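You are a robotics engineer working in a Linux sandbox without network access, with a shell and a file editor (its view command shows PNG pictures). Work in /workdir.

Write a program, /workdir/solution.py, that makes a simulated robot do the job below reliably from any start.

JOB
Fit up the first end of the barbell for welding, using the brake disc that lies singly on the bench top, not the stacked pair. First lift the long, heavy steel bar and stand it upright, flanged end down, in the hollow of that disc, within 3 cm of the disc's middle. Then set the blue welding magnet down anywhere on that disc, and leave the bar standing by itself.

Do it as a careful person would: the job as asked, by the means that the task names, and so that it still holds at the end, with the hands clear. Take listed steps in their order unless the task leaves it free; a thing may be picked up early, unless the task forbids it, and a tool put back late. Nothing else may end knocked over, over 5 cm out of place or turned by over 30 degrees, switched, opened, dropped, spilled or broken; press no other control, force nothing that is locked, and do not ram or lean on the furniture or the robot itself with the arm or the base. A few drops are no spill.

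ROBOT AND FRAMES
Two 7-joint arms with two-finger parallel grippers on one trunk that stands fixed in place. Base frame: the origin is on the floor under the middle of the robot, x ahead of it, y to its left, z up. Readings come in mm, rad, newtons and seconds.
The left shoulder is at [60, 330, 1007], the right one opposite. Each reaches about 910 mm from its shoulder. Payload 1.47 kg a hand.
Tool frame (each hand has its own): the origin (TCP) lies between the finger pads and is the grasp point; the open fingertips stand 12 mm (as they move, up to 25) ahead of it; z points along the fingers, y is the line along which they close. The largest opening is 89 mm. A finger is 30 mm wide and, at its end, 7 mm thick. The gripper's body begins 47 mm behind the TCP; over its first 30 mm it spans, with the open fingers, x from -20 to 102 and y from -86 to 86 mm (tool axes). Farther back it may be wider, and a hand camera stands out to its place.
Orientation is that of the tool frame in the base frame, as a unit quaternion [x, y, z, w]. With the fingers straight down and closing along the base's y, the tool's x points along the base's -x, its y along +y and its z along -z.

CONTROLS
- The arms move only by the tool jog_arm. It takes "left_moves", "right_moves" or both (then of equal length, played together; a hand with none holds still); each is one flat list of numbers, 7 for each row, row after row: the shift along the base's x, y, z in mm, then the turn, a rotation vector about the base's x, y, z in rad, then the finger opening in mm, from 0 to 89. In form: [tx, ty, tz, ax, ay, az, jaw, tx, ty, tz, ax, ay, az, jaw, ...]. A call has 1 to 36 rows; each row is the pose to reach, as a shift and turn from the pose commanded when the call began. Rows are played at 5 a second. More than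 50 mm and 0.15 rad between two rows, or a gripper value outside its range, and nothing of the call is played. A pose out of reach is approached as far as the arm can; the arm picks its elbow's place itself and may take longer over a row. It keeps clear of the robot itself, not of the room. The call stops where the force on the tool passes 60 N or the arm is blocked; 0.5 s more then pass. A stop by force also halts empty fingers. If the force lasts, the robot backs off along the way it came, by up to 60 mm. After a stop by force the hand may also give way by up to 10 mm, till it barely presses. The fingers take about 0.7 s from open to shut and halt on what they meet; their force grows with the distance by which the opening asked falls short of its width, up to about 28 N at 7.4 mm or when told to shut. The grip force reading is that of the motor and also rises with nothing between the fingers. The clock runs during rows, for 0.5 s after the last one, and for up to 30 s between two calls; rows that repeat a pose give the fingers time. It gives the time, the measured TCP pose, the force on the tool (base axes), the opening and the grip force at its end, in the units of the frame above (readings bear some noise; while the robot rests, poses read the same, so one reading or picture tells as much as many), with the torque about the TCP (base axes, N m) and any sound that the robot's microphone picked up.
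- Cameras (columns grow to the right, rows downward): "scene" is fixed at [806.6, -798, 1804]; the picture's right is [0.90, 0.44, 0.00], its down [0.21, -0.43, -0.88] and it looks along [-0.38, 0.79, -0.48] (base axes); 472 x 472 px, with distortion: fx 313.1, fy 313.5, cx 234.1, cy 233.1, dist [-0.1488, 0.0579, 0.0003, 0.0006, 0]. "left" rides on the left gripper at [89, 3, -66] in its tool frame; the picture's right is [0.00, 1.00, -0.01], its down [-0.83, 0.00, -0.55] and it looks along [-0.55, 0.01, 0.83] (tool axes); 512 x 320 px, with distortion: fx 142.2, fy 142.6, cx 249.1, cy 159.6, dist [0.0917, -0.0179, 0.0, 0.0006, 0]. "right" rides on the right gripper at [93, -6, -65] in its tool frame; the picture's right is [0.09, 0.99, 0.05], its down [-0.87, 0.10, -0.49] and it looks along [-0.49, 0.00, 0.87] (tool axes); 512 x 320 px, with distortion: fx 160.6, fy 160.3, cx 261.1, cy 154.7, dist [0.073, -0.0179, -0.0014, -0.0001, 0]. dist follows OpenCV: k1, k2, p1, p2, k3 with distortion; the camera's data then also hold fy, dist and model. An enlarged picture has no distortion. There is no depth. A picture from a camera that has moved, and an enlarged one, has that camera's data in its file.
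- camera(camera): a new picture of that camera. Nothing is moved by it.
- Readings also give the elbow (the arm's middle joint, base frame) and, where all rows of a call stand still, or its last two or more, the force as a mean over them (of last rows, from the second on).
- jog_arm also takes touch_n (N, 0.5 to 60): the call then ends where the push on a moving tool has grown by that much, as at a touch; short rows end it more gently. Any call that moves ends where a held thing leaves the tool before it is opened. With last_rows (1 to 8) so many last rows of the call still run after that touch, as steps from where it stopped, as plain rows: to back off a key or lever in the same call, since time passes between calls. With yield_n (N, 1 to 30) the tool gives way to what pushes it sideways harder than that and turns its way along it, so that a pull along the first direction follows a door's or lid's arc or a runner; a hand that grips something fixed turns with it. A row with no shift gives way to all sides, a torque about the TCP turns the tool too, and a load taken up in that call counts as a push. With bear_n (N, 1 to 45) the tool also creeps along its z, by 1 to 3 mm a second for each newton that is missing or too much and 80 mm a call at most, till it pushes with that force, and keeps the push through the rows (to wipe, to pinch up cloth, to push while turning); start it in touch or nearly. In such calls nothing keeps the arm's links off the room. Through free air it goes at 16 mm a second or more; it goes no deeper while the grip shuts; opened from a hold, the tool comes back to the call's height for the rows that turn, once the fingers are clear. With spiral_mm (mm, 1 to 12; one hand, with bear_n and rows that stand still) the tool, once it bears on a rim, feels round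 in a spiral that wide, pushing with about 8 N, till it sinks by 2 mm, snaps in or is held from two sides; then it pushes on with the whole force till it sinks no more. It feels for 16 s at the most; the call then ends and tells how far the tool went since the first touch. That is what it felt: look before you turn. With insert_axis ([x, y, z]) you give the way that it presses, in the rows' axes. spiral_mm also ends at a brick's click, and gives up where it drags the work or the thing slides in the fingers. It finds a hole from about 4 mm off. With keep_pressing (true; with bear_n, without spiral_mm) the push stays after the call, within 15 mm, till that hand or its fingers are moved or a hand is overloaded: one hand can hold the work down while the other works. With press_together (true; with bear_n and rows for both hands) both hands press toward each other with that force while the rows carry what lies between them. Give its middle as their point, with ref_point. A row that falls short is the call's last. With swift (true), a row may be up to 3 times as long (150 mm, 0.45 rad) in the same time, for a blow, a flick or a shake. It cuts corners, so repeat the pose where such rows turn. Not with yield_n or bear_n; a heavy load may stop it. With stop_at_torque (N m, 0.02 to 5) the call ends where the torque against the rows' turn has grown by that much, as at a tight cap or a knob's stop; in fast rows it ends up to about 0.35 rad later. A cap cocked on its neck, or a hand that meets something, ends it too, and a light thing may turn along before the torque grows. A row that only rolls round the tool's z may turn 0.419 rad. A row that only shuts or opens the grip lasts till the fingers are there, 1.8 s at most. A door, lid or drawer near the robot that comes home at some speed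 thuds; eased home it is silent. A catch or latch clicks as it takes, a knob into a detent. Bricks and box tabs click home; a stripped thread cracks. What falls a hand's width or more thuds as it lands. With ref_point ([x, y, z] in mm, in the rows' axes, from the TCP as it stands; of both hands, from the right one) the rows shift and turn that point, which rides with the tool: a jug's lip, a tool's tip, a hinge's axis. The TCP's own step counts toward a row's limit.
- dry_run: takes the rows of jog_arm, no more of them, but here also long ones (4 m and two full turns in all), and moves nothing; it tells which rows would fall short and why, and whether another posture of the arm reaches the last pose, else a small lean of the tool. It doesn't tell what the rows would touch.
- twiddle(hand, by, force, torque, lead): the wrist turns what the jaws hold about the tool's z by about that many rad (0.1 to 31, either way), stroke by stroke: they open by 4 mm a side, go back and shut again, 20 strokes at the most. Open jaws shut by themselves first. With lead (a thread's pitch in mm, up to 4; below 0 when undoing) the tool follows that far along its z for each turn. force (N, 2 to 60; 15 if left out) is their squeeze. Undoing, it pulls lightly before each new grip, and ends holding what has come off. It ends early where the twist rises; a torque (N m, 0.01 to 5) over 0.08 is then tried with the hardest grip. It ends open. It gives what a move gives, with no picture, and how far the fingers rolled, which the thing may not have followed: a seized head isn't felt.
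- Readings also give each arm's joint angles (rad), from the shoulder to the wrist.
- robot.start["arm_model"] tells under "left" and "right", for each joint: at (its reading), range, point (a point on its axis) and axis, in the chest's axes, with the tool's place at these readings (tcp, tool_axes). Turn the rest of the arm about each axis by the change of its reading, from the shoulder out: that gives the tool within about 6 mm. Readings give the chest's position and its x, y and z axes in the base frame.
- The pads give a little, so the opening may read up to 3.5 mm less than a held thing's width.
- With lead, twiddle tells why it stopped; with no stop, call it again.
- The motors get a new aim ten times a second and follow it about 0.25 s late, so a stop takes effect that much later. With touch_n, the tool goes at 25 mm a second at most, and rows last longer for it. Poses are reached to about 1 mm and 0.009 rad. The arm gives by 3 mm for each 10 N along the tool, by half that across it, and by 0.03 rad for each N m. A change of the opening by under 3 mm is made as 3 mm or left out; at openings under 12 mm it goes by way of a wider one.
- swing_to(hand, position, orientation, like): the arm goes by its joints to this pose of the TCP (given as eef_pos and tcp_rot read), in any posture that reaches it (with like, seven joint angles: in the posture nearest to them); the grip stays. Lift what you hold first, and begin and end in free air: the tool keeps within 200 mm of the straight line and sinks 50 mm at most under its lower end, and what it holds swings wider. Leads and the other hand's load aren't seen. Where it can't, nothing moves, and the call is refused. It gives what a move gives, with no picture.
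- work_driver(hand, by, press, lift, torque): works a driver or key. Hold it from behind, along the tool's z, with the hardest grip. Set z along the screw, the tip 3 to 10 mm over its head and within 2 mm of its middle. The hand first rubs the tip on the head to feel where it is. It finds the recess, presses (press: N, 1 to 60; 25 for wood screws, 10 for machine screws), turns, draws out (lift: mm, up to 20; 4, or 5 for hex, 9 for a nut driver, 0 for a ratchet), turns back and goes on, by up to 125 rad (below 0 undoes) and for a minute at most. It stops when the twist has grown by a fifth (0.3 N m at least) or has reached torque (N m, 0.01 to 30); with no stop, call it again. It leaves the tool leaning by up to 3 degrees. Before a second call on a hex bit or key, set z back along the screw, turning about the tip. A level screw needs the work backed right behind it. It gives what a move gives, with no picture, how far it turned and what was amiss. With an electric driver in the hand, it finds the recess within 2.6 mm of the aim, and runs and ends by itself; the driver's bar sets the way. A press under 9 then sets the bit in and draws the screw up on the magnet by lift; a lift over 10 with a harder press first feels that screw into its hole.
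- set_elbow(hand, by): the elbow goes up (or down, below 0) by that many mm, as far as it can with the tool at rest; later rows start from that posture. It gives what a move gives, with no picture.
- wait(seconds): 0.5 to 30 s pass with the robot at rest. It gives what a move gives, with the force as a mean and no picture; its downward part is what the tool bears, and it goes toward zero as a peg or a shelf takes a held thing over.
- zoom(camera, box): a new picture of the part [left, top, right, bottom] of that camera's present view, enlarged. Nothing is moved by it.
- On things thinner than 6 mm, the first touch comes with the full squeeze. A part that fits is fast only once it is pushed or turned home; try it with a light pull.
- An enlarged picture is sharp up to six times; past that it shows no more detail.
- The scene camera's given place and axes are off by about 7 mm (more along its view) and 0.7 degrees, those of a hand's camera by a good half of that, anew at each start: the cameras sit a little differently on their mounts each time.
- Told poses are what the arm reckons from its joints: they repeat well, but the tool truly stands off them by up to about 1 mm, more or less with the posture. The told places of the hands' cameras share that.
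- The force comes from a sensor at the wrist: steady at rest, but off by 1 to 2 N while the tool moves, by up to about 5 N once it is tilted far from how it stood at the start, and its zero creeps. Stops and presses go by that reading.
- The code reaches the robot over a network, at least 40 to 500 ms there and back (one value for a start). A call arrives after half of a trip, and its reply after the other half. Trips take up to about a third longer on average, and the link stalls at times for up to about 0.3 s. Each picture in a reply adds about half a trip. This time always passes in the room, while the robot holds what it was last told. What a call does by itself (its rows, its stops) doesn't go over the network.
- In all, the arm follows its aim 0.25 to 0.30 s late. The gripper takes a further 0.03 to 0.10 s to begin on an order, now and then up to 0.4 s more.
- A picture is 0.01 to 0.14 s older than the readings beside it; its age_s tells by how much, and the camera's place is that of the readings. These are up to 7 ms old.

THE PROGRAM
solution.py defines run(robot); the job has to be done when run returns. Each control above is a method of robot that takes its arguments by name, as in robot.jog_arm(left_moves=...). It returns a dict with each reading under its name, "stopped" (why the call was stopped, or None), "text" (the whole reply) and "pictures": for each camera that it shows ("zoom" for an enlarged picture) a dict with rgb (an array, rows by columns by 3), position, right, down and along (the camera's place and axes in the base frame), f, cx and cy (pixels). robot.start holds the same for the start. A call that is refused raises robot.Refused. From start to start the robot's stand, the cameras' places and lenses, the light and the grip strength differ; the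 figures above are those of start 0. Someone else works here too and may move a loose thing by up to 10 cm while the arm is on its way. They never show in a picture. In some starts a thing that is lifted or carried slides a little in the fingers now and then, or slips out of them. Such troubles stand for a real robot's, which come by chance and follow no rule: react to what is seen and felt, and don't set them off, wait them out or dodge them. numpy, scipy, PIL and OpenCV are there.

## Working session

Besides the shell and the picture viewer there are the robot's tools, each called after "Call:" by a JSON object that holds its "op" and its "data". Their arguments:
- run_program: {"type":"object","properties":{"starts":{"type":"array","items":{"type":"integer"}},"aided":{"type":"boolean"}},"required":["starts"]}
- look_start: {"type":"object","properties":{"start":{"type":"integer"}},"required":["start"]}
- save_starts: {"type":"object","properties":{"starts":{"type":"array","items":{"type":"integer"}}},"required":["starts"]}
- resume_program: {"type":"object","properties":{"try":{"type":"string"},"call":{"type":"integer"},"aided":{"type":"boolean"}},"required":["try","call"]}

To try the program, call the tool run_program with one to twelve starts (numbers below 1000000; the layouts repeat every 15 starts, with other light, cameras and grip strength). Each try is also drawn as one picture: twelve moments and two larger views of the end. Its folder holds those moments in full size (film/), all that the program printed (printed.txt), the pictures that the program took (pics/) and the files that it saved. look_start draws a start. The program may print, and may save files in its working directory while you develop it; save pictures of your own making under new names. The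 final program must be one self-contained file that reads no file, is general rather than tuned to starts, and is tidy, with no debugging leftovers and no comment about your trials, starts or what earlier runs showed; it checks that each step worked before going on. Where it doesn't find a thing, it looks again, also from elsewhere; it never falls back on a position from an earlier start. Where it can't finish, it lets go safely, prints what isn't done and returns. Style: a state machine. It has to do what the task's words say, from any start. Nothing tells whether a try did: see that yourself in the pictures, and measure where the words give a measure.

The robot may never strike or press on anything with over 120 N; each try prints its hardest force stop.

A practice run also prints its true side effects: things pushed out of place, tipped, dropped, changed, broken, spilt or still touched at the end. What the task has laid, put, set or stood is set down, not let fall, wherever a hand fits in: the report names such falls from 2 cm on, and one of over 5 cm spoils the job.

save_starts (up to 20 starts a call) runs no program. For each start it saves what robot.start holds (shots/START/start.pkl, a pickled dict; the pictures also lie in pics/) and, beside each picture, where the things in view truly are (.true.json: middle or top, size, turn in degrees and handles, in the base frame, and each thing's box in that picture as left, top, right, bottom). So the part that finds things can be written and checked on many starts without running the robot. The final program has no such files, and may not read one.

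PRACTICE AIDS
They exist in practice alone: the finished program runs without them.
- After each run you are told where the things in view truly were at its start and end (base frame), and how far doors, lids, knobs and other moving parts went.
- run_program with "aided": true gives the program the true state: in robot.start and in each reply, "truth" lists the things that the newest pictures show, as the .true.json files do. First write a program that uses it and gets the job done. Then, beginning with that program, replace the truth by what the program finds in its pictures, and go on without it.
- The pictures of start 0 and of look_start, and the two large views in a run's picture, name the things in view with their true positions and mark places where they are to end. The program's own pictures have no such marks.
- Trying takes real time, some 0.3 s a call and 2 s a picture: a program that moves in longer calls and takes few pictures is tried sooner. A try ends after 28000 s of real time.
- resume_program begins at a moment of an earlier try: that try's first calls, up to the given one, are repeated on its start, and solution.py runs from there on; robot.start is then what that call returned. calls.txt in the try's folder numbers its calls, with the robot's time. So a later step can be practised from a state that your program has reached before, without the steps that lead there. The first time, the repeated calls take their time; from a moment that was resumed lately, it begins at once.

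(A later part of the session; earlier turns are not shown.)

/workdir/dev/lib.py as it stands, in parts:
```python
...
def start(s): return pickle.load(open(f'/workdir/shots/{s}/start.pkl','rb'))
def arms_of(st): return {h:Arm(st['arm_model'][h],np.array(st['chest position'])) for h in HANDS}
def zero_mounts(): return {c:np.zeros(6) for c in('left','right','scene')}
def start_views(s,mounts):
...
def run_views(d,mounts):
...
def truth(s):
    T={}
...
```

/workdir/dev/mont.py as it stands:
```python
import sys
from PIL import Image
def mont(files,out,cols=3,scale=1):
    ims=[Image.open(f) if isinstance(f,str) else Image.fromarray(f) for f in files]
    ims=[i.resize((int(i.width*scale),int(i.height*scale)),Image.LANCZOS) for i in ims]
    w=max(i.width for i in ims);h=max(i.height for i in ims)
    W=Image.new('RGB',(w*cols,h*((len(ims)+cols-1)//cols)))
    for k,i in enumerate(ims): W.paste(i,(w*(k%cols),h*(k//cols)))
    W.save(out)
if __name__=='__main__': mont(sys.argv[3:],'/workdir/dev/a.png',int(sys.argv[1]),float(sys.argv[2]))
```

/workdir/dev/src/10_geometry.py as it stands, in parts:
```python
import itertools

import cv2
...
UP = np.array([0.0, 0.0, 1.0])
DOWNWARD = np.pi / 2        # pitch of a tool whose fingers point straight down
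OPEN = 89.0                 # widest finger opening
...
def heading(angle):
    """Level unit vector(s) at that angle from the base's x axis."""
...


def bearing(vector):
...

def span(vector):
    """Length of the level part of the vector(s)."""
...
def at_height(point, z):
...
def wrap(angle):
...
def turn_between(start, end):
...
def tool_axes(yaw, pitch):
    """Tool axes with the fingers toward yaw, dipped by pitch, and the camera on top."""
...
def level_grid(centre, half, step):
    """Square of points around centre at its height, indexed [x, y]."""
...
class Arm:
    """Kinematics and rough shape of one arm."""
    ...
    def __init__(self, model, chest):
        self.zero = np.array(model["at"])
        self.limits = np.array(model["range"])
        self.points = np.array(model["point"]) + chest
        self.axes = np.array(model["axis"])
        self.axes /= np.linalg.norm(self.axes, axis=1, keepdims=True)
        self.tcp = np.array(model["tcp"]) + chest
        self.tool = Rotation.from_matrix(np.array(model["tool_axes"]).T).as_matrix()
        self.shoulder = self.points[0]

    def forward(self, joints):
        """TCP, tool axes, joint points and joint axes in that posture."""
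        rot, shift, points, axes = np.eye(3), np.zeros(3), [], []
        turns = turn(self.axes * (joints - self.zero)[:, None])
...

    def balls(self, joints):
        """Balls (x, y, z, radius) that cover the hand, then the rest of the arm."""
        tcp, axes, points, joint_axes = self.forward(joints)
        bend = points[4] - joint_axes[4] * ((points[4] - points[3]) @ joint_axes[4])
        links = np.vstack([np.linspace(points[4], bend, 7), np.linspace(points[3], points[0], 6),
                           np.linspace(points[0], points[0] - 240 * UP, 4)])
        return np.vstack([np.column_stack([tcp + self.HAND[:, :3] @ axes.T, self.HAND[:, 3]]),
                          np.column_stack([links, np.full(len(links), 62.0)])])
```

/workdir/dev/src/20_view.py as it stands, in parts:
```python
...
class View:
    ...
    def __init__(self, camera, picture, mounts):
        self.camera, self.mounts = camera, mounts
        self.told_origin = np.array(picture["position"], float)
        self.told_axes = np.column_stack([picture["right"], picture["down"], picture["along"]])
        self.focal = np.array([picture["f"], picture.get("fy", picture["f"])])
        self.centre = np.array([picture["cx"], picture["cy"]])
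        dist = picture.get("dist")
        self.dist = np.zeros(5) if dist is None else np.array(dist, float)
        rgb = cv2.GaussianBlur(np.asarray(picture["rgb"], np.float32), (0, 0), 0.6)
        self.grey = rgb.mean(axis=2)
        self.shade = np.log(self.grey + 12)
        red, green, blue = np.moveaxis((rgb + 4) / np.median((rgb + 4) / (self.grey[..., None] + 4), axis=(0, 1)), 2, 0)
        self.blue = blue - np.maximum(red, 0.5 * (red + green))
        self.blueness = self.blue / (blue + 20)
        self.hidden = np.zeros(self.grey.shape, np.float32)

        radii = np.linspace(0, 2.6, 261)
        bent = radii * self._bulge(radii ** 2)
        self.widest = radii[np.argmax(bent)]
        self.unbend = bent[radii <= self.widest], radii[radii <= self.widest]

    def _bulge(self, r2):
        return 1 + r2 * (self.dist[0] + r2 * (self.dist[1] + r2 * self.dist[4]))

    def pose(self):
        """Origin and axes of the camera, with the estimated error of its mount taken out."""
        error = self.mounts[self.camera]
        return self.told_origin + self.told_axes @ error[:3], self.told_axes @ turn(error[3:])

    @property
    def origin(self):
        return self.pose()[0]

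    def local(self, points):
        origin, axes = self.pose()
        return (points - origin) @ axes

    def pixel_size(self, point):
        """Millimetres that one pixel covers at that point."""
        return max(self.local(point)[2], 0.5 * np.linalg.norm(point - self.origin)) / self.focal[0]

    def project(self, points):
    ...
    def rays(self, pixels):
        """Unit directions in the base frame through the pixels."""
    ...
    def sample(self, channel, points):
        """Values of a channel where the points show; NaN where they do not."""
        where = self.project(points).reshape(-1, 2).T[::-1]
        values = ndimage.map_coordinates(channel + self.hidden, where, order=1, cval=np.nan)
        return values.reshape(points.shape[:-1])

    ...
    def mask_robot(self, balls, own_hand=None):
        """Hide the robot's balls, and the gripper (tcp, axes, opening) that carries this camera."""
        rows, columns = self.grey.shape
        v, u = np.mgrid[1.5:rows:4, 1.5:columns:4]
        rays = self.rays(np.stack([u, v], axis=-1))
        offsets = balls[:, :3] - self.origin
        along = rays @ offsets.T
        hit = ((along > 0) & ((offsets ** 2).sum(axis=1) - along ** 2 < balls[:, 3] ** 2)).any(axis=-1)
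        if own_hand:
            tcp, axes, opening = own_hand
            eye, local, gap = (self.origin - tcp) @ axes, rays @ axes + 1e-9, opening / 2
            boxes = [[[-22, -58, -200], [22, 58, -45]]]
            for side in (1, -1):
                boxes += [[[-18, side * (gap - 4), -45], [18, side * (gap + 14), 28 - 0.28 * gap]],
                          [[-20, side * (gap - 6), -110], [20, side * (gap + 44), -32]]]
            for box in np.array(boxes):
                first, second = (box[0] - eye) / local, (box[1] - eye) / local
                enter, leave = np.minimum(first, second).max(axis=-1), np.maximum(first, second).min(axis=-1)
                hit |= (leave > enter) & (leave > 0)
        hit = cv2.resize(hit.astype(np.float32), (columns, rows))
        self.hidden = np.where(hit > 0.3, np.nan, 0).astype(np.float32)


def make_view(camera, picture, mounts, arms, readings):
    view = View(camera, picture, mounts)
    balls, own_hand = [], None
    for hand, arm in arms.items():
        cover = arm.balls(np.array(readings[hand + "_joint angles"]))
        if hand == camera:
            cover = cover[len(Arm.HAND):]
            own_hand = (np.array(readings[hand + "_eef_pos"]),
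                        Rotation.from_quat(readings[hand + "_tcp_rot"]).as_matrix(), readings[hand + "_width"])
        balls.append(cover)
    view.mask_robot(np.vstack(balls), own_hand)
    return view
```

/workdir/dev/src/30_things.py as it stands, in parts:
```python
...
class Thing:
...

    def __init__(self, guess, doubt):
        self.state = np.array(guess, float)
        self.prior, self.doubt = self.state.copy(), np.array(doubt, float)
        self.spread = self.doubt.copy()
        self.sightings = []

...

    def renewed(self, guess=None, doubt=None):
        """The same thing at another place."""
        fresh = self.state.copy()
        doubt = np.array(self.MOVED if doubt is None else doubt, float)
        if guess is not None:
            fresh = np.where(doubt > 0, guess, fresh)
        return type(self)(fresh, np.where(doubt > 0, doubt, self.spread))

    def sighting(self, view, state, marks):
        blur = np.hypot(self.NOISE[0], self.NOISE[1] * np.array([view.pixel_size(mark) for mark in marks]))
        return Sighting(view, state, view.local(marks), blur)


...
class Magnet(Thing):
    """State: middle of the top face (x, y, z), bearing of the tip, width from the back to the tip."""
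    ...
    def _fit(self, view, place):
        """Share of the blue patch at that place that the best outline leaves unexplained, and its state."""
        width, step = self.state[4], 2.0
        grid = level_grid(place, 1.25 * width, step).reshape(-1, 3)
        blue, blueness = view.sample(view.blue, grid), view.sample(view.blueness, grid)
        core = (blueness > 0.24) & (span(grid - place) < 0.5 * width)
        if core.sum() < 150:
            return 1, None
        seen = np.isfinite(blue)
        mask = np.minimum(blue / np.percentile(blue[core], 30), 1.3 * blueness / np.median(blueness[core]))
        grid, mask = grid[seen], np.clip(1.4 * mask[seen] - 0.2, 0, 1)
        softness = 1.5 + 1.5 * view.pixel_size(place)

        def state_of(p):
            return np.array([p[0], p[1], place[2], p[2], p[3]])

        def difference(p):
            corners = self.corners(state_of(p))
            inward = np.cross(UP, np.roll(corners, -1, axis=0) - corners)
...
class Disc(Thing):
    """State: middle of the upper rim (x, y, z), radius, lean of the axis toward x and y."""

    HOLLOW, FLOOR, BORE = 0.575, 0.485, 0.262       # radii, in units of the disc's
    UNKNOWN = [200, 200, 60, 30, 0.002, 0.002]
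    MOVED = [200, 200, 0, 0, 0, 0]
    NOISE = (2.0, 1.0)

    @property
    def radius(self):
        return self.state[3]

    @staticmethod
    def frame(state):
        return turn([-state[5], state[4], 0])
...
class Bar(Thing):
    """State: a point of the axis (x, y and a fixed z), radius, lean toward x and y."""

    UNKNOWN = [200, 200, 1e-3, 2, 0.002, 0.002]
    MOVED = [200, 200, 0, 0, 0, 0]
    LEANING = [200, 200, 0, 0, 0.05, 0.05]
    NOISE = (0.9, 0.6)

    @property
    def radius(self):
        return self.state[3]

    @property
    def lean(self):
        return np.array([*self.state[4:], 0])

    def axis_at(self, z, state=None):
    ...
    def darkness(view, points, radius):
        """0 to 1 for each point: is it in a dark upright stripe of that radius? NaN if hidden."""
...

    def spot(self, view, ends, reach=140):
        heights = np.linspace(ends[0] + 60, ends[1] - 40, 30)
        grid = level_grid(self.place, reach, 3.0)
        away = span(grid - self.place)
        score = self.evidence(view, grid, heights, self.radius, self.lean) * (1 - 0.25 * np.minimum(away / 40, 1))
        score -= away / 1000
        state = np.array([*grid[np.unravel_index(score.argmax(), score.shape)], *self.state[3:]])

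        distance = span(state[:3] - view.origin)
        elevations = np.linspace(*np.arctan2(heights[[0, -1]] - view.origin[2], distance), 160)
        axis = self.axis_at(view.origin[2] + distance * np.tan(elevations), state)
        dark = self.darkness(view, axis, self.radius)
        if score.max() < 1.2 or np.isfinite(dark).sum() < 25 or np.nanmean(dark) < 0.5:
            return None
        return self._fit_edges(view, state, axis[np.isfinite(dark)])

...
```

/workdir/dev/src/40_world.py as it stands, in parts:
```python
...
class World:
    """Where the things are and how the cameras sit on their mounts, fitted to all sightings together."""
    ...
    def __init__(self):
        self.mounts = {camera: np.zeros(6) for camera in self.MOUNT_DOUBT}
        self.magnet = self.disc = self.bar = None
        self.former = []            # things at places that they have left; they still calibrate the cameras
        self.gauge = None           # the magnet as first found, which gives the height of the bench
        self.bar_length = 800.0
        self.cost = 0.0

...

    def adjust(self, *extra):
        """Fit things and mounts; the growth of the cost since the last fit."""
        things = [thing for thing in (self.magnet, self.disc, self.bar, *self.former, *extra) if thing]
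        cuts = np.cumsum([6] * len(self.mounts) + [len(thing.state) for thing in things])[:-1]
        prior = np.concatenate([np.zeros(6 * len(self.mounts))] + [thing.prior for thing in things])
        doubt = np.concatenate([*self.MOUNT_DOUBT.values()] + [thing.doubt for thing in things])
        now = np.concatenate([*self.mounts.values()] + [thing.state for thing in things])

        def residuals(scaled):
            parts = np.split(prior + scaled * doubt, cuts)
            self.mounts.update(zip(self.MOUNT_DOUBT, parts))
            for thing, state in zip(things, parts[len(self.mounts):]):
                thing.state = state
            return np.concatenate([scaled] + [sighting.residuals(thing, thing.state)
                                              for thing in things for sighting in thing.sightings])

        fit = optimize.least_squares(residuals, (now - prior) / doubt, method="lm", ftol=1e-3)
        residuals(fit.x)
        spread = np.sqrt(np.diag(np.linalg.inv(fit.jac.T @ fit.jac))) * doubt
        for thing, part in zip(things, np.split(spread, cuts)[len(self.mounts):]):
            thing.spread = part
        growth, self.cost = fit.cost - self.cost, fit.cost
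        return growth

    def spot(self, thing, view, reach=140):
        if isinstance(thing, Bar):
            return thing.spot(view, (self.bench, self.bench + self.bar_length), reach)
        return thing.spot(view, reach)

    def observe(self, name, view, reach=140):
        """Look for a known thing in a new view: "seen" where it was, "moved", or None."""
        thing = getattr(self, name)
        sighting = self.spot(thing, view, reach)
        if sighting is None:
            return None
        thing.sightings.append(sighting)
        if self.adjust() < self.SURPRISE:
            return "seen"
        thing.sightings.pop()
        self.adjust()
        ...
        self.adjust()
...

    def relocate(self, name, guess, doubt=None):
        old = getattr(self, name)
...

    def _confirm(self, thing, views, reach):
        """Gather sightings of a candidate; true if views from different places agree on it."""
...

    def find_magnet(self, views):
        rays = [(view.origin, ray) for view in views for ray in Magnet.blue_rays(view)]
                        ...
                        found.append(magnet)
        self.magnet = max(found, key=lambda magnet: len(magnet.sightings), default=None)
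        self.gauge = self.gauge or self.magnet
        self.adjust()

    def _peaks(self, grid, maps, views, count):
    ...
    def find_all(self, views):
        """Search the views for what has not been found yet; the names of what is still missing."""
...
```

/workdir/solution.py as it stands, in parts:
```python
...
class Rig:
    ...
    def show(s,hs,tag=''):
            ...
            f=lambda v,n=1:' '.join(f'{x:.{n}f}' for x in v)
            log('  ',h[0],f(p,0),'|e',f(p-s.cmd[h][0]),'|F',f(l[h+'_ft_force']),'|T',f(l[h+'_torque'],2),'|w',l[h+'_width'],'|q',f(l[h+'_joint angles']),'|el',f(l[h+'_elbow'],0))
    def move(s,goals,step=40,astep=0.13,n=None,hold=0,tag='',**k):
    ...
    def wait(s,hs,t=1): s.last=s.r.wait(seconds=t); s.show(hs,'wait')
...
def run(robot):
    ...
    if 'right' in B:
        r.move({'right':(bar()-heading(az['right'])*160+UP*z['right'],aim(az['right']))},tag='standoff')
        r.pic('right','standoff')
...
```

View /workdir/dev/a.png

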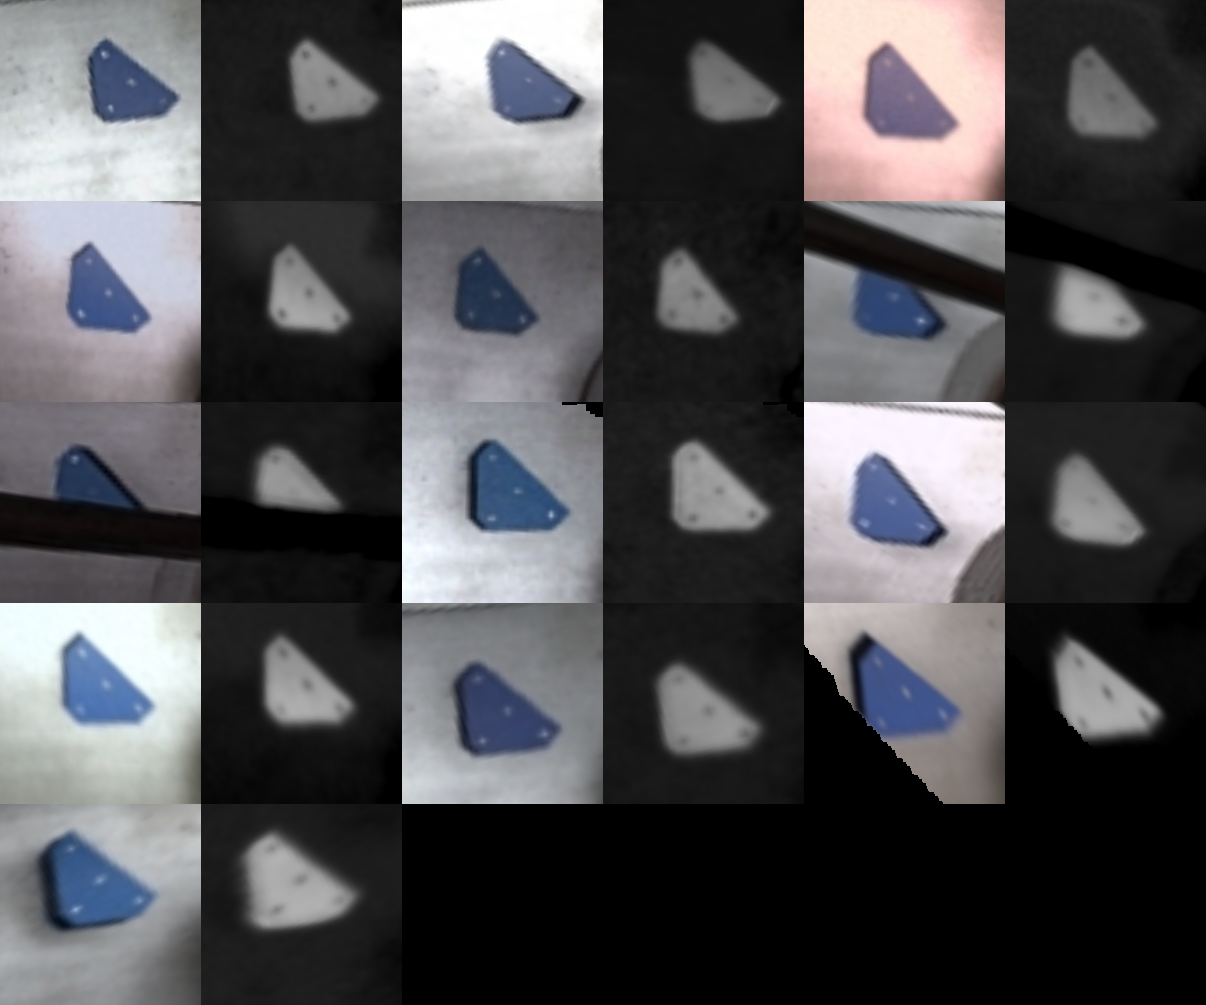

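```bash
cd /workdir; cat > dev/t_mask.py <<'E'
import sys; sys.path.insert(0,'/workdir/dev')
from lib import *
ims=[]
def ov(v,rgb):
    im=np.clip((rgb/255.)**0.6*255,0,255).astype(np.uint8).copy(); m=(np.isnan(v.hidden) if hasattr(v,'hidden') else v.clear<5000).astype(np.uint8)
    cs,_=cv2.findContours(m,cv2.RETR_LIST,cv2.CHAIN_APPROX_NONE); cv2.drawContours(im,cs,-1,(0,255,0),1); return im
for s in (12,2,31,5):
  w=World(); V=start_views(s,w.mounts)
  for v,(c,p) in zip(V,start(s)['pictures'].items()):
    if c!='scene': ims.append(ov(v,p['rgb']))
for v in run_views('runs/009_start11',w.mounts):
    if v.name in('lifted_left','held_right','in_right','pre_left'): ims.append(ov(v,v.rgb))
mont(ims,'dev/a.png',3)
E
python dev/t_mask.py
```

```text
(no output)
```

View /workdir/dev/a.png

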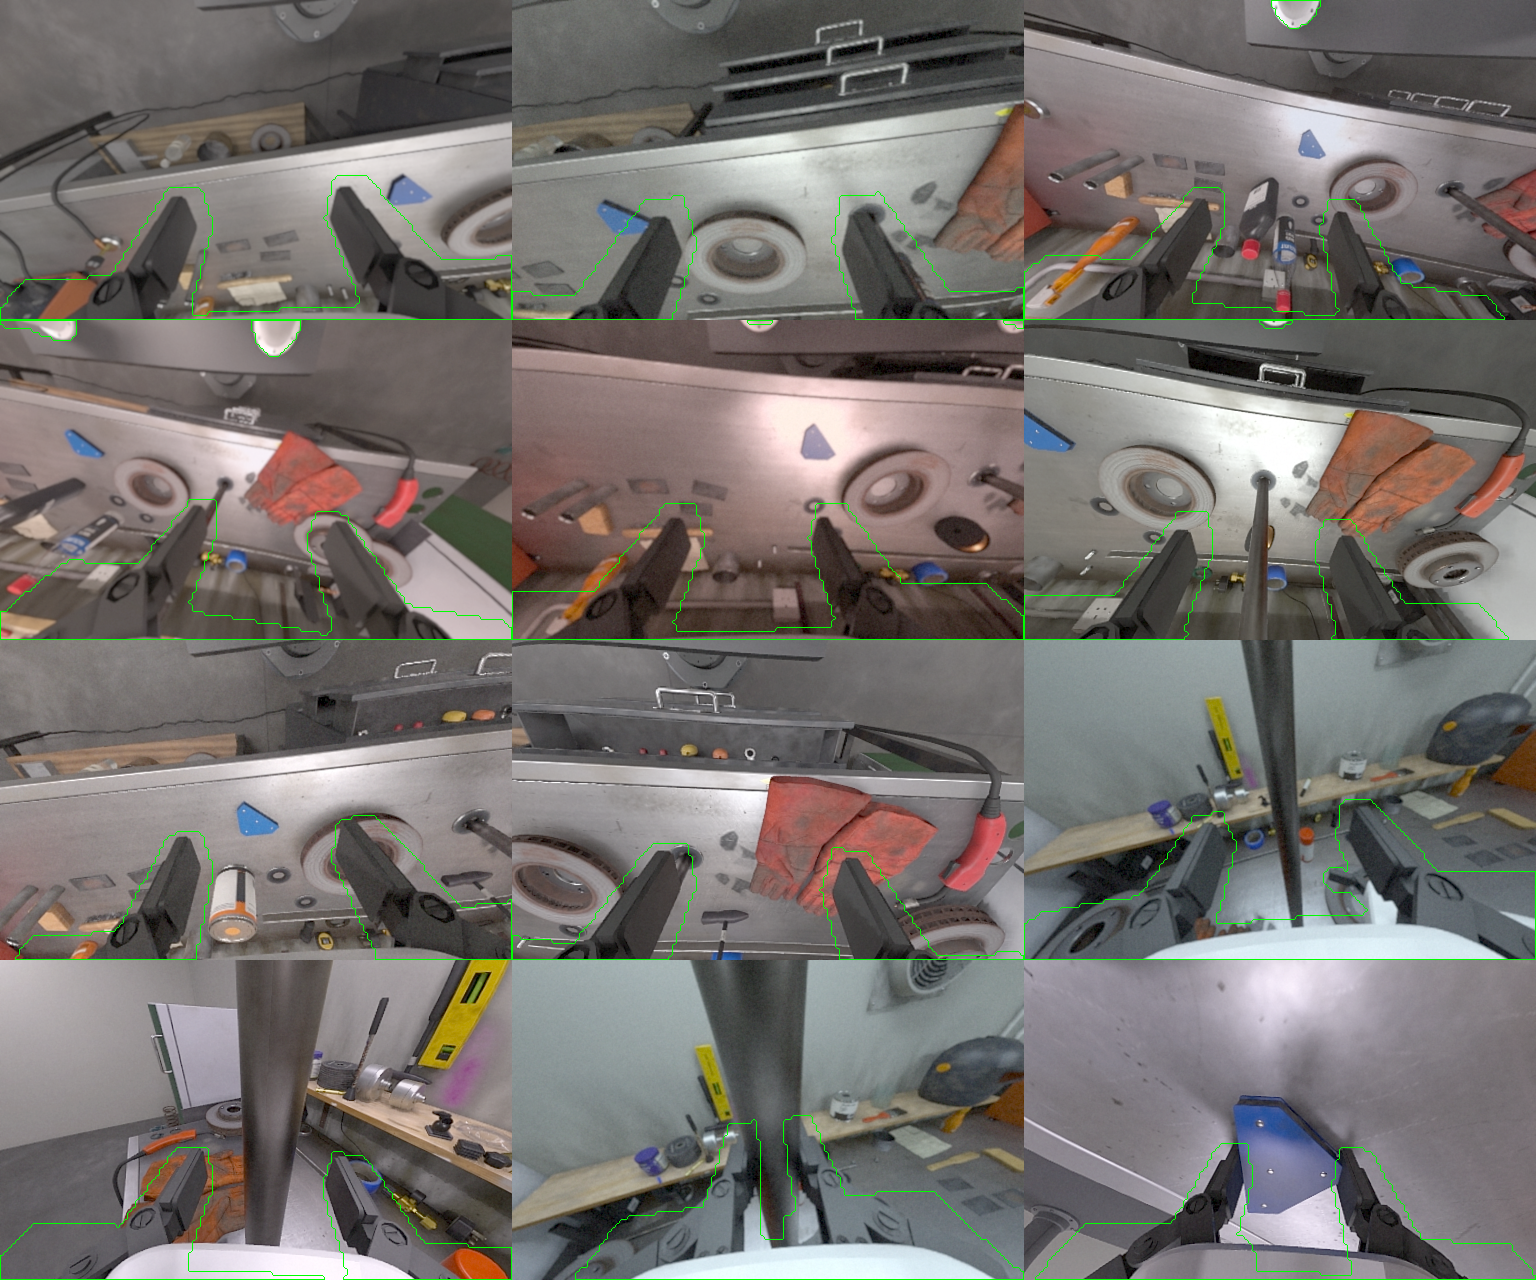

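```bash
cd /workdir; python - <<'E'
import re
def sub(f,a,b):
    s=open(f).read(); assert s.count(a)==1,(f,a,s.count(a)); open(f,'w').write(s.replace(a,b))
f='dev/src/20_view.py'
sub(f,"        self.hidden = np.zeros(self.grey.shape, np.float32)\n","        self.clear = np.full(self.grey.shape, np.inf)      # how far each pixel sees before it meets the robot\n")
sub(f,"""        values = ndimage.map_coordinates(channel + self.hidden, where, order=1, cval=np.nan)
        return values.reshape(points.shape[:-1])""","""        values = ndimage.map_coordinates(channel, where, order=1, cval=np.nan).reshape(points.shape[:-1])
        clear = ndimage.map_coordinates(self.clear, where, order=0).reshape(points.shape[:-1])
        return np.where(np.linalg.norm(points - self.origin, axis=-1) < clear, values, np.nan)""")
s=open(f).read()
a=s.index("        along = rays @ offsets.T"); b=s.index("\n\ndef make_view")
s=s[:a]+'''        along = rays @ offsets.T
        inside = balls[:, 3] ** 2 - (offsets ** 2).sum(axis=1) + along ** 2
        clear = np.where((along > 0) & (inside > 0), along - np.sqrt(np.abs(inside)), np.inf).min(axis=-1)
        if own_hand:
            tcp, axes, opening = own_hand
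            eye, local, gap = (self.origin - tcp) @ axes, rays @ axes + 1e-9, opening / 2
            boxes = [[[-22, -58, -200], [22, 58, -45]], [[-40, -50, -200], [40, 50, -55]]]
            for side in (1, -1):
                boxes += [[[-17, side * (gap - 3), -45], [17, side * (gap + 11), 27 - 0.28 * gap]],
                          [[-20, side * (gap - 6), -110], [20, side * (gap + 44), -32]]]
            for box in np.array(boxes):
                first, second = (box[0] - eye) / local, (box[1] - eye) / local
                enter, leave = np.minimum(first, second).max(axis=-1), np.maximum(first, second).min(axis=-1)
                clear[(leave > enter) & (leave > 0)] = 0
        self.clear = cv2.resize(clear, (columns, rows), interpolation=cv2.INTER_NEAREST)
'''+s[b:]
open(f,'w').write(s)

f='dev/src/30_things.py'
sub(f,"""        seen = np.isfinite(blue)
        mask =""","""        seen = np.isfinite(blue)
        blue, blueness = blue - np.clip(np.nanmedian(blue), None, 0), blueness - np.nanpercentile(blueness, 45)
        mask =""")
sub(f,"mask = np.minimum(blue / np.percentile(blue[core], 30), 1.3 * blueness / np.median(blueness[core]))","mask = np.minimum(blue / np.percentile(blue[core], 30), 1.3 * blueness / max(np.median(blueness[core]), 0.1) - 0.1)")
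E
python dev/t_mask.py; python dev/t_start.py
```

```text
 0   0 3s | mag srl 0 1 8 1 1 | bar sl -2 4 r13.3 | disc srl 1 3 5 -1 
 0  15 3s | mag srl -1 0 -11 1 0 | bar srl -4 2 r13.3 | disc srl -2 2 -12 -0 
 0  30 3s | mag srl -2 -1 1 1 1 | bar sl -5 -1 r12.9 | disc srl -4 1 1 -1 
 1   1 3s | mag sr 3 -1 -9 0 -0 | bar sl 3 -2 r14.8 | disc srl 5 -4 -5 -1 
 1  16 3s | mag srl -2 1 -4 1 0 | bar sl -6 2 r15.0 | disc srl -4 3 -5 -3 
 1  31 3s | mag sr 6 -2 -8 1 -1 | bar sl -4 1 r15.0 | disc rl 2 -3 -3 -1 
 2   2 3s | mag srl -1 -3 -0 1 0 | disc srl -1 -2 1 -1  MISSING ['bar']
 2  17 3s | mag srl -3 -4 -11 0 -1 | bar sr -3 -4 r13.2 | disc srl -2 -3 -12 -0 
 2  32 3s | mag rl -2 -2 5 1 -1 | disc srl -2 -1 3 -2  MISSING ['bar']
 3   3 3s | mag rl 2 -1 -4 0 0 | bar srl 5 2 r13.7 | disc srl 3 1 -7 -1 
 3  18 3s | mag srl -2 -1 7 0 -0 | bar sl 7 -5 r13.5 | disc srl -3 -1 5 -3 
 3  33 2s | mag srl -0 -0 -4 0 0 | bar sl -1 -1 r13.2 | disc srl -1 2 -5 -1 
 4   4 3s | mag srl -0 -5 1 -0 1 | bar sl 1 -3 r13.1 | disc srl 1 -3 -2 -2 
 4  19 3s | mag srl -4 -3 -0 -0 -0 | disc srl -6 -2 -2 -3  MISSING ['bar']
 5   5 2s | mag sr -2 -5 -6 0 1 | disc sl -2 -6 -2 -1  MISSING ['bar']
 5  20 2s | mag srl -2 -0 2 0 1 | disc sl -3 -0 2 0  MISSING ['bar']
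 6   6 3s | mag srl -6 -3 -3 0 -1 | bar sl -11 -3 r14.1 | disc sr -8 -15 -27 -2 
 6  21 3s | mag srl -2 -2 -3 0 0 | bar sl 3 -1 r14.3 | disc sr 2 -6 -32 2 
 6  36 3s | mag srl -5 -1 1 0 -0 | bar sl -7 1 r14.4 | disc sr -7 -12 -22 -2 
 6  51 3s | mag srl -1 -1 4 0 -1 | bar sl -3 -5 r14.1 | disc sr -4 -12 -16 0 
 6  66 3s | mag srl 9 -0 -16 0 1 | bar sl 8 7 r14.3 | disc sr 5 -6 -32 4 
 7   7 4s | mag srl -4 -2 -2 -0 1 | bar srl -2 -3 r13.5 | disc srl -3 -1 -3 -0 
 7  22 3s | mag srl 5 -10 -13 -0 1 | bar srl 7 -5 r13.3 | disc srl 8 -9 -13 2 
 8   8 3s | mag srl 1 -9 -26 0 1 | bar srl 1 1 r14.2 | disc srl 5 -2 -30 5 
 8  23 3s | mag srl -4 -3 -4 1 0 | bar srl -4 -2 r13.9 | disc srl -3 0 -11 -2 
 9   9 3s | mag sr 0 2 -6 0 0 | bar sl -5 3 r13.5 | disc srl -0 1 -6 -1 
 9  24 3s | mag srl -2 -5 -4 0 -0 | bar sl -1 -1 r14.1 | disc srl -1 -4 -6 -1 
10  10 3s | mag srl 0 -5 -9 -1 1 | bar srl -1 -3 r13.3 | disc srl 1 -3 -11 2 
10  25 3s | mag srl 2 -3 -6 0 1 | bar sr -1 -6 r13.2 | disc srl 2 -3 -12 2 
11  11 2s | mag srl 1 -6 -3 1 1 | bar sl -0 1 r14.3 | disc srl 3 -4 -9 -1 
11  26 3s | mag srl -3 -0 -4 0 0 | bar sl 4 -0 r14.8 | disc srl -4 2 -6 -2 
12  12 2s | mag sr 5 -5 -4 0 -0 | disc sl 5 -3 -3 0  MISSING ['bar']
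12  27 3s | mag sr -4 -6 -4 1 -0  MISSING ['bar', 'disc']
12  42 3s | mag srl -1 -6 -0 1 -0 | disc sl -2 -5 -2 -1  MISSING ['bar']
13  13 3s | mag srl 4 -4 -15 0 2 | bar srl 2 3 r13.4 | disc srl 3 0 -13 3 
13  28 3s | mag srl -2 5 1 1 -0 | bar srl -7 5 r12.9 | disc srl -5 5 -8 2 
14  14 3s | mag sl 3 1 -10 0 1 | disc sl 4 6 -11 2  MISSING ['bar']
14  29 3s | mag sl -8 -2 1 1 0 | disc sl -7 -1 -0 -2  MISSING ['bar']
14  44 3s | mag sl 3 -3 -3 0 0  MISSING ['bar', 'disc']
14  59 2s | mag sl 4 -4 -7 0 0 | disc sl 6 -2 -9 0  MISSING ['bar']
```

View /workdir/dev/a.png

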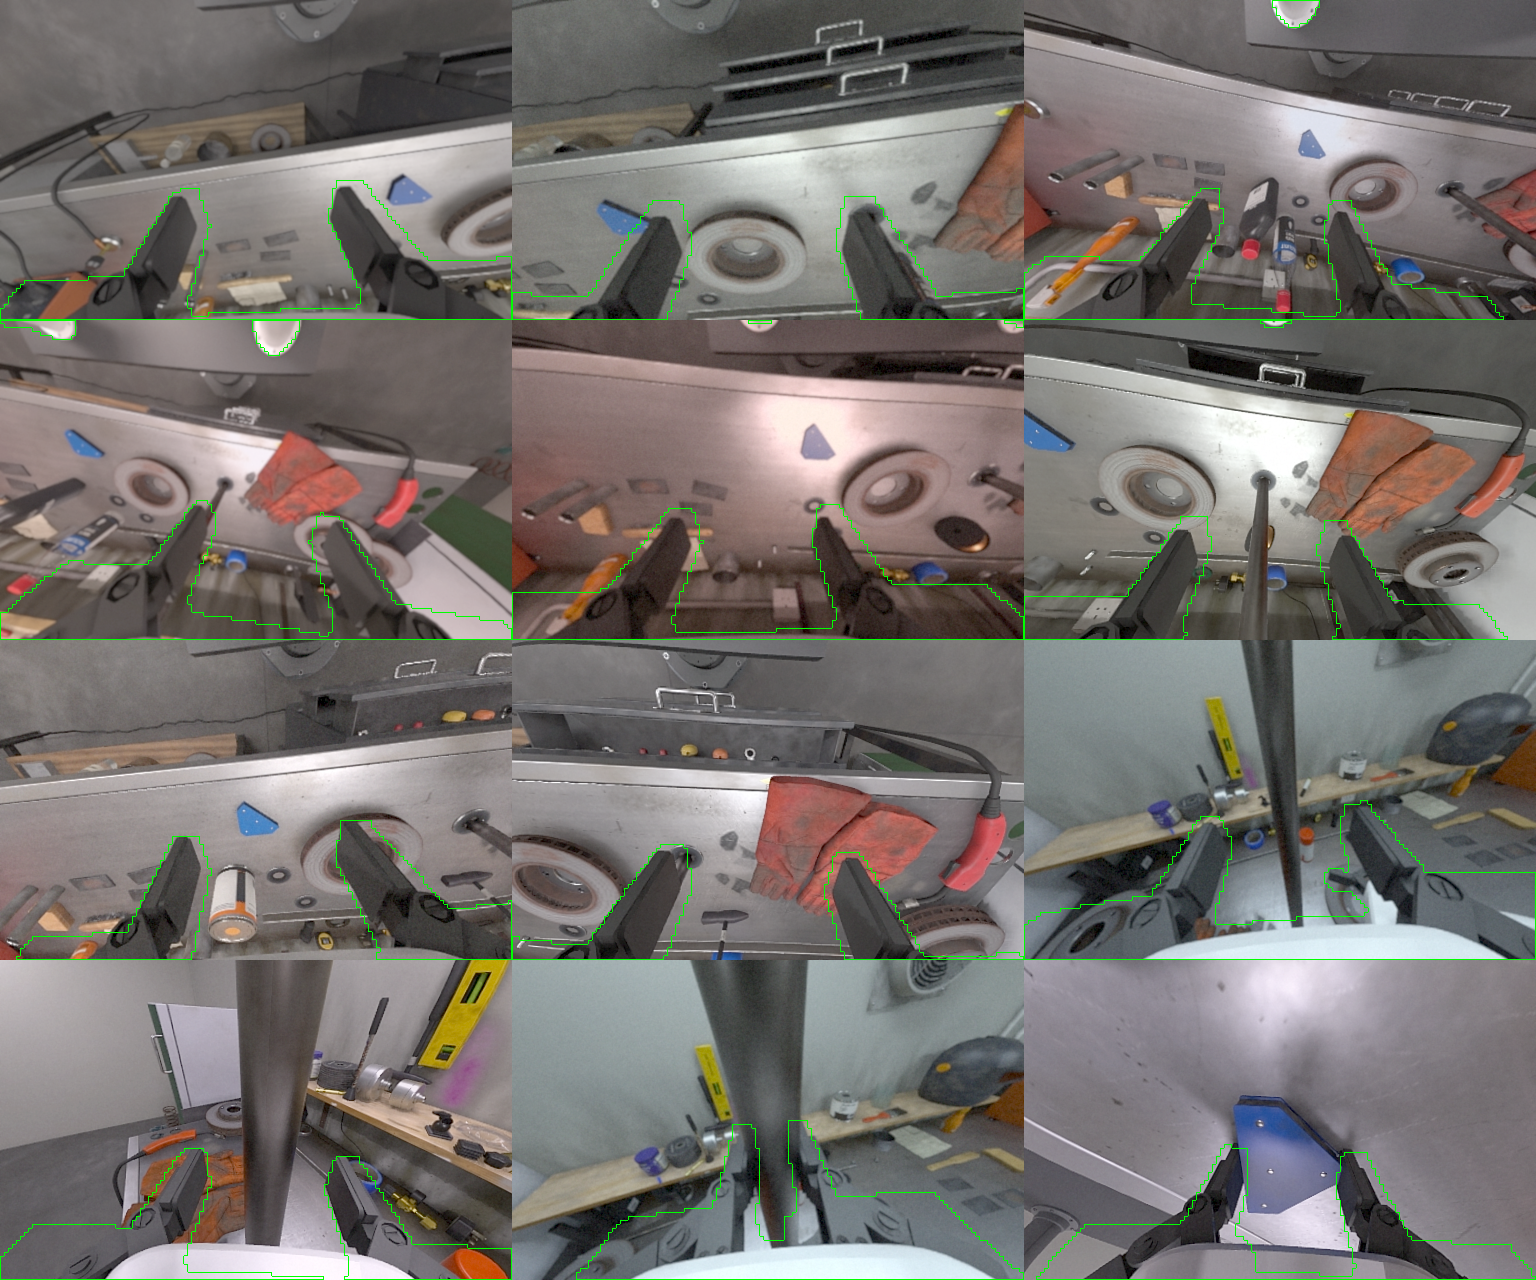

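```bash
cd /workdir; python - <<'E'
import sys; sys.path.insert(0,'dev')
from lib import *
np.set_printoptions(precision=2)
w=World()
for d,n,px in (('runs/009_start11','in_right',(270,286)),('runs/009_start11','pre_left',(270,286)),('runs/010_start16','out_left',(245,262)),('runs/010_start16','out_right',(265,307)),('runs/010_start12','look_right',(265,316))):
    v=[v for v in run_views(d,w.mounts) if v.name==n][0]; h=v.camera
    R=Rotation.from_quat(v.last[h+'_tcp_rot']).as_matrix(); e=(v.origin-v.last[h+'_eef_pos'])@R; r=v.rays(np.array(px,float))@R
    print(e,[(x,round(e[2]+(x-e[0])/r[0]*r[2],1)) for x in (20,30,40,50,60)])
E
```

```text
[ 92.5   -3.66 -66.91] [(20, np.float64(-37.2)), (30, np.float64(-41.3)), (40, np.float64(-45.4)), (50, np.float64(-49.5)), (60, np.float64(-53.6))]
[ 83.6    3.06 -63.85] [(20, np.float64(-46.4)), (30, np.float64(-49.2)), (40, np.float64(-51.9)), (50, np.float64(-54.6)), (60, np.float64(-57.4))]
[ 91.7   -3.61 -62.57] [(20, np.float64(-42.3)), (30, np.float64(-45.1)), (40, np.float64(-48.0)), (50, np.float64(-50.8)), (60, np.float64(-53.6))]
[ 87.66  -2.36 -65.14] [(20, np.float64(-50.2)), (30, np.float64(-52.4)), (40, np.float64(-54.6)), (50, np.float64(-56.8)), (60, np.float64(-59.0))]
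[ 85.47   0.45 -63.35] [(20, np.float64(-45.6)), (30, np.float64(-48.3)), (40, np.float64(-51.0)), (50, np.float64(-53.7)), (60, np.float64(-56.4))]
```

```bash
cd /workdir; cat > dev/ed.py <<'E'
def sub(f,a,b):
    f='/workdir/dev/src/'+f if '/' not in f else f
    s=open(f).read(); assert s.count(a)==1,(f,a,s.count(a)); open(f,'w').write(s.replace(a,b))
def between(f,a,b,new):
    f='/workdir/dev/src/'+f if '/' not in f else f
    s=open(f).read(); i=s.index(a); j=s.index(b,i) if b else len(s); open(f,'w').write(s[:i]+new+s[j:])
E
python - <<'E'
import sys; sys.path.insert(0,'dev')
from ed import *
sub('20_view.py',"[[-40, -50, -200], [40, 50, -55]]","[[-40, -40, -200], [50, 40, -50]]")
sub('10_geometry.py',"import itertools\n","import collections\nimport enum\nimport itertools\n")
sub('10_geometry.py',"        self.shoulder = self.points[0]\n","""        self.shoulder = self.points[0]
        tcp, axes, points, _ = self.forward(np.zeros(7))
        self.wrist = (points[4] - tcp) @ axes
        self.stretch = np.linalg.norm(points[3] - points[0]) + np.linalg.norm(points[4] - points[3]) - 20
""")
sub('10_geometry.py',"    def balls(self, joints):",'''    def solve(self, position, axes, seed):
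        """Posture near seed for that pose (any orientation if axes is None); None if there is none."""
        joints = np.clip(seed, self.limits[:, 0] + 0.2, self.limits[:, 1] - 0.2)
        for _ in range(60):
            tcp, tool, points, joint_axes = self.forward(joints)
            error, jacobian = (position - tcp) / 300, np.cross(joint_axes, tcp - points).T / 300
            if axes is not None:
                error, jacobian = np.append(error, turn_between(tool, axes)), np.vstack([jacobian, joint_axes.T])
            if np.linalg.norm(error) < 1e-3:
                return joints
            change = jacobian.T @ np.linalg.solve(jacobian @ jacobian.T + 0.003 * np.eye(len(error)), error)
            joints = joints + change * min(1, 0.3 / np.abs(change).max())
            joints = np.clip(joints, self.limits[:, 0] + 0.2, self.limits[:, 1] - 0.2)
        return None

    def outward(self, position):
        return bearing(position - self.shoulder)

    def posture(self, position, pitch, yaw=None):
        """Elbow-up posture for that TCP position; the tool faces away from the shoulder unless yaw is given."""
        outward = self.outward(position)
        yaw = outward if yaw is None else yaw
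        return self.solve(position, tool_axes(yaw, pitch), [-outward, 0, 0, 1.5, 0, pitch, wrap(yaw - outward)])

    def around(self, outward, radius, z):
        return at_height(self.shoulder + radius * heading(outward), z)

    def ceiling(self, position, pitch):
        """Greatest height to which the outward-facing tool gets above that position."""
        forward, _, up = tool_axes(0.0, pitch) @ self.wrist
        rise = self.stretch ** 2 - (span(position - self.shoulder) + forward) ** 2
        return self.shoulder[2] - up + np.sqrt(rise) if rise > 0 else -np.inf

    def path(self, start, goal, step):
        """Postures from start to goal, about step rad apart, that keep the TCP on a straight line."""
        count = int(np.abs((goal - start) * [1, 1, 1, 1, 1, 1, 0.5]).max() / step) + 2
        line = np.linspace(self.forward(start)[0], self.forward(goal)[0], count)
        seeds = np.linspace(start, goal, count)
        postures = [self.solve(position, None, seed) for position, seed in zip(line, seeds)]
        return [seed if posture is None else posture for posture, seed in zip(postures, seeds)][1:]

    def balls(self, joints):''')

sub('30_things.py',"    LEANING = [200, 200, 0, 0, 0.05, 0.05]\n","    LEANING = [200, 200, 1e-3, 0, 0.05, 0.05]\n    HELD = [2.5, 2.5, 1e-3, 0, 0.05, 0.05]\n")
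sub('30_things.py',"    MOVED = [200, 200, 0, 0, 0, 0]\n    LEANING","    MOVED = [200, 200, 0, 0, 0.002, 0.002]\n    LEANING")
sub('30_things.py',"    def spot(self, view, ends, reach=140):",'''    def likeliest_lean(self, views, pivot, ends):
        """The lean of a bar through pivot that the views speak for most."""
        leans = level_grid(np.zeros(3), 0.18, 0.006).reshape(-1, 3)
        rises = np.linspace(ends[0] + 60, ends[1] - 40, 30) - pivot[2]
        points = pivot + rises[:, None] * (UP + leans)[:, None]
        score = sum(np.nansum(self.darkness(view, points, self.radius) - 0.4, axis=-1) for view in views)
        return leans[(score - 10 * span(leans)).argmax(), :2]

    def spot(self, view, ends, reach=140):''')

between('40_world.py',"    def observe(self","    def relocate",'''    def _accept(self, thing, sightings, *extra):
        """Add the sightings to the thing unless they contradict what is known."""
        thing.sightings += sightings
        if self.adjust(*extra) < self.SURPRISE:
            return True
        del thing.sightings[-len(sightings):]
        self.adjust()
        return False

    def track(self, name, views, reach=140):
        """Look for a known thing in new views; how far it lies from where it was taken to be, or None."""
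        thing = getattr(self, name)
        before = thing.place
        sightings = [s for s in (self.spot(thing, view, reach) for view in views) if s]
        sightings.sort(key=lambda sighting: sighting.blur.mean())
        for count in range(len(sightings), 0, -1):
            for group in map(list, itertools.combinations(sightings, count)):
                if self._accept(thing, group):
                    return span(thing.place - before)
                moved = thing.renewed(group[0].state)
                if count >= thing.VIEWS_NEEDED and self._accept(moved, group, moved):
                    self.replace(name, moved)
                    return span(moved.place - before)
        return None

''')
between('40_world.py',"    def relocate","    def _confirm",'''    def replace(self, name, thing):
        old = getattr(self, name)
        if old is self.gauge or old and len(old.sightings) > 3:
            self.former.append(old)
        setattr(self, name, thing)
        self.adjust()

    def gauge_bar(self, views, pivot, doubt):
        """Measure anew the axis of the bar, which passes near pivot; true if the views fix its lean."""
        lean = self.bar.likeliest_lean(views, pivot, self.bar_ends)
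        bar = self.bar.renewed([*pivot, 0, *lean], doubt)
        if not self._confirm(bar, views, 12) or bar.spread[4:].max() > 0.012:
            return False
        self.replace("bar", bar)
        return True

    def measure_bar(self, views):
        """Follow the standing bar upward as far as the views show it; true if they show where it ends."""
        lengths = np.arange(100, 1600, 10)
        axis = self.bar.axis_at(self.bench + lengths)
        score = np.cumsum(np.nansum([Bar.darkness(view, axis, self.bar.radius) - 0.4 for view in views], axis=0))
        self.bar_length = max(self.bar_length, lengths[score.argmax()])
        return score.max() - score[-1] > 2

''')
sub('40_world.py',"return thing.spot(view, (self.bench, self.bench + self.bar_length), reach)","return thing.spot(view, self.bar_ends, reach)")
sub('40_world.py',"    def adjust(self",'''    @property
    def bar_ends(self):
        return self.bench + self.bar_raised, self.bench + self.bar_length

    def adjust(self''')
sub('40_world.py',"        self.bar_length = 800.0\n","        self.bar_length = 700.0     # at the least\n        self.bar_raised = 0.0       # height of its foot above the bench, at the most\n")
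sub('30_things.py','''    def __init__(self, guess, doubt):''','''    VIEWS_NEEDED = 1        # to tell where it has been moved to

    def __init__(self, guess, doubt):''')
sub('30_things.py',"    NOISE = (0.9, 0.6)\n","    NOISE = (0.9, 0.6)\n    VIEWS_NEEDED = 2\n")
between('30_things.py',"    def renewed","    def sighting",'''    def renewed(self, guess, doubt=None):
        """The same thing at another place; parameters with a doubt of 0 are carried over."""
        doubt = np.array(doubt or self.MOVED, float)
        return type(self)(np.where(doubt > 0, guess, self.state), np.where(doubt > 0, doubt, self.spread))

''')
sub('40_world.py','''        self.magnet = max(found, key=lambda magnet: len(magnet.sightings), default=None)
        self.gauge = self.gauge or self.magnet
        self.adjust()
''','''        if found:
            self.replace("magnet", max(found, key=lambda magnet: len(magnet.sightings)))
            self.gauge = self.gauge or self.magnet
        return bool(found)
''')
sub('40_world.py',"if old is self.gauge or old and len(old.sightings) > 3:","if old and (old is self.gauge or len(old.sightings) > 3):")
E
cat > dev/src/50_body.py <<'E'


# ------------------------------------------------------------------ the robot

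class Trouble(Exception):
    """A step of the job cannot be done."""


def other(hand):
    return HANDS[hand == "left"]


class Body:
    """The robot's controls and its latest readings."""

    def __init__(self, robot, world):
        self.robot, self.world, self.readings = robot, world, robot.start
        chest = np.array(robot.start["chest position"])
        self.arms = {hand: Arm(robot.start["arm_model"][hand], chest) for hand in HANDS}
        self.jaws = dict.fromkeys(HANDS, OPEN)
        self.tares = {}

    def read(self, hand, name):
        return np.array(self.readings[f"{hand}_{name}"], float)

    def position(self, hand):
        return self.read(hand, "eef_pos")

    def axes(self, hand):
        return Rotation.from_quat(self.read(hand, "tcp_rot")).as_matrix()

    def joints(self, hand):
        return self.read(hand, "joint angles")

    def width(self, hand):
        return float(self.read(hand, "width"))

    def rest(self, seconds=0.5):
        self.readings = self.robot.wait(seconds=seconds)

    def tare(self, hands):
        self.rest()
        self.tares.update({hand: (self.read(hand, "ft_force"), self.read(hand, "torque")) for hand in hands})

    def force(self, hand):
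        return self.read(hand, "ft_force") - self.tares[hand][0]

    def torque(self, hand):
        return self.read(hand, "torque") - self.tares[hand][1]

    def load(self, *hands):
        """Weight that the hands have taken up since they were tared."""
        return -sum(self.force(hand)[2] for hand in hands)

    def view(self, camera, picture):
        return make_view(camera, picture, self.world.mounts, self.arms, self.readings)

    def look(self, *cameras):
        return [self.view(camera, self.robot.camera(camera=camera)["pictures"][camera]) for camera in cameras]

    def toward(self, hand, position, axes=None):
        """The move (shift and turn, six numbers) that takes the hand to a pose."""
        twist = np.zeros(3) if axes is None else turn_between(self.axes(hand), axes)
        return np.append(position - self.position(hand), twist)

    def _rows(self, rows):
        return {f"{hand}_moves": [float(value) for row in own for value in (*row, self.jaws[hand])]
                for hand, own in rows.items()}

    def reaches(self, rows):
        """Whether the hands could follow these moves, each counted from where the hand is now."""
        return "every row is in reach" in self.robot.dry_run(**self._rows(rows))["text"]

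    def jog(self, moves, step=25, pause=0, **options):
        """Make each hand's move in rows of step mm; true if it neither stopped nor fell short."""
        count = int(max(max(np.linalg.norm(move[:3]) / step, np.linalg.norm(move[3:]) / min(0.12, step / 200))
                        for move in moves.values())) + 1
        for done in range(0, count, 30):
            shares = np.arange(1, min(30, count - done) + 1) / count
            shares = np.append(shares, [shares[-1]] * pause)
            rows = {hand: np.outer(shares, move) for hand, move in moves.items()}
            self.readings = self.robot.jog_arm(**self._rows(rows), **options)
            if self.readings["stopped"] or "out of reach" in self.readings["text"]:
                return False
        return True

    def shift(self, hands, shift, **options):
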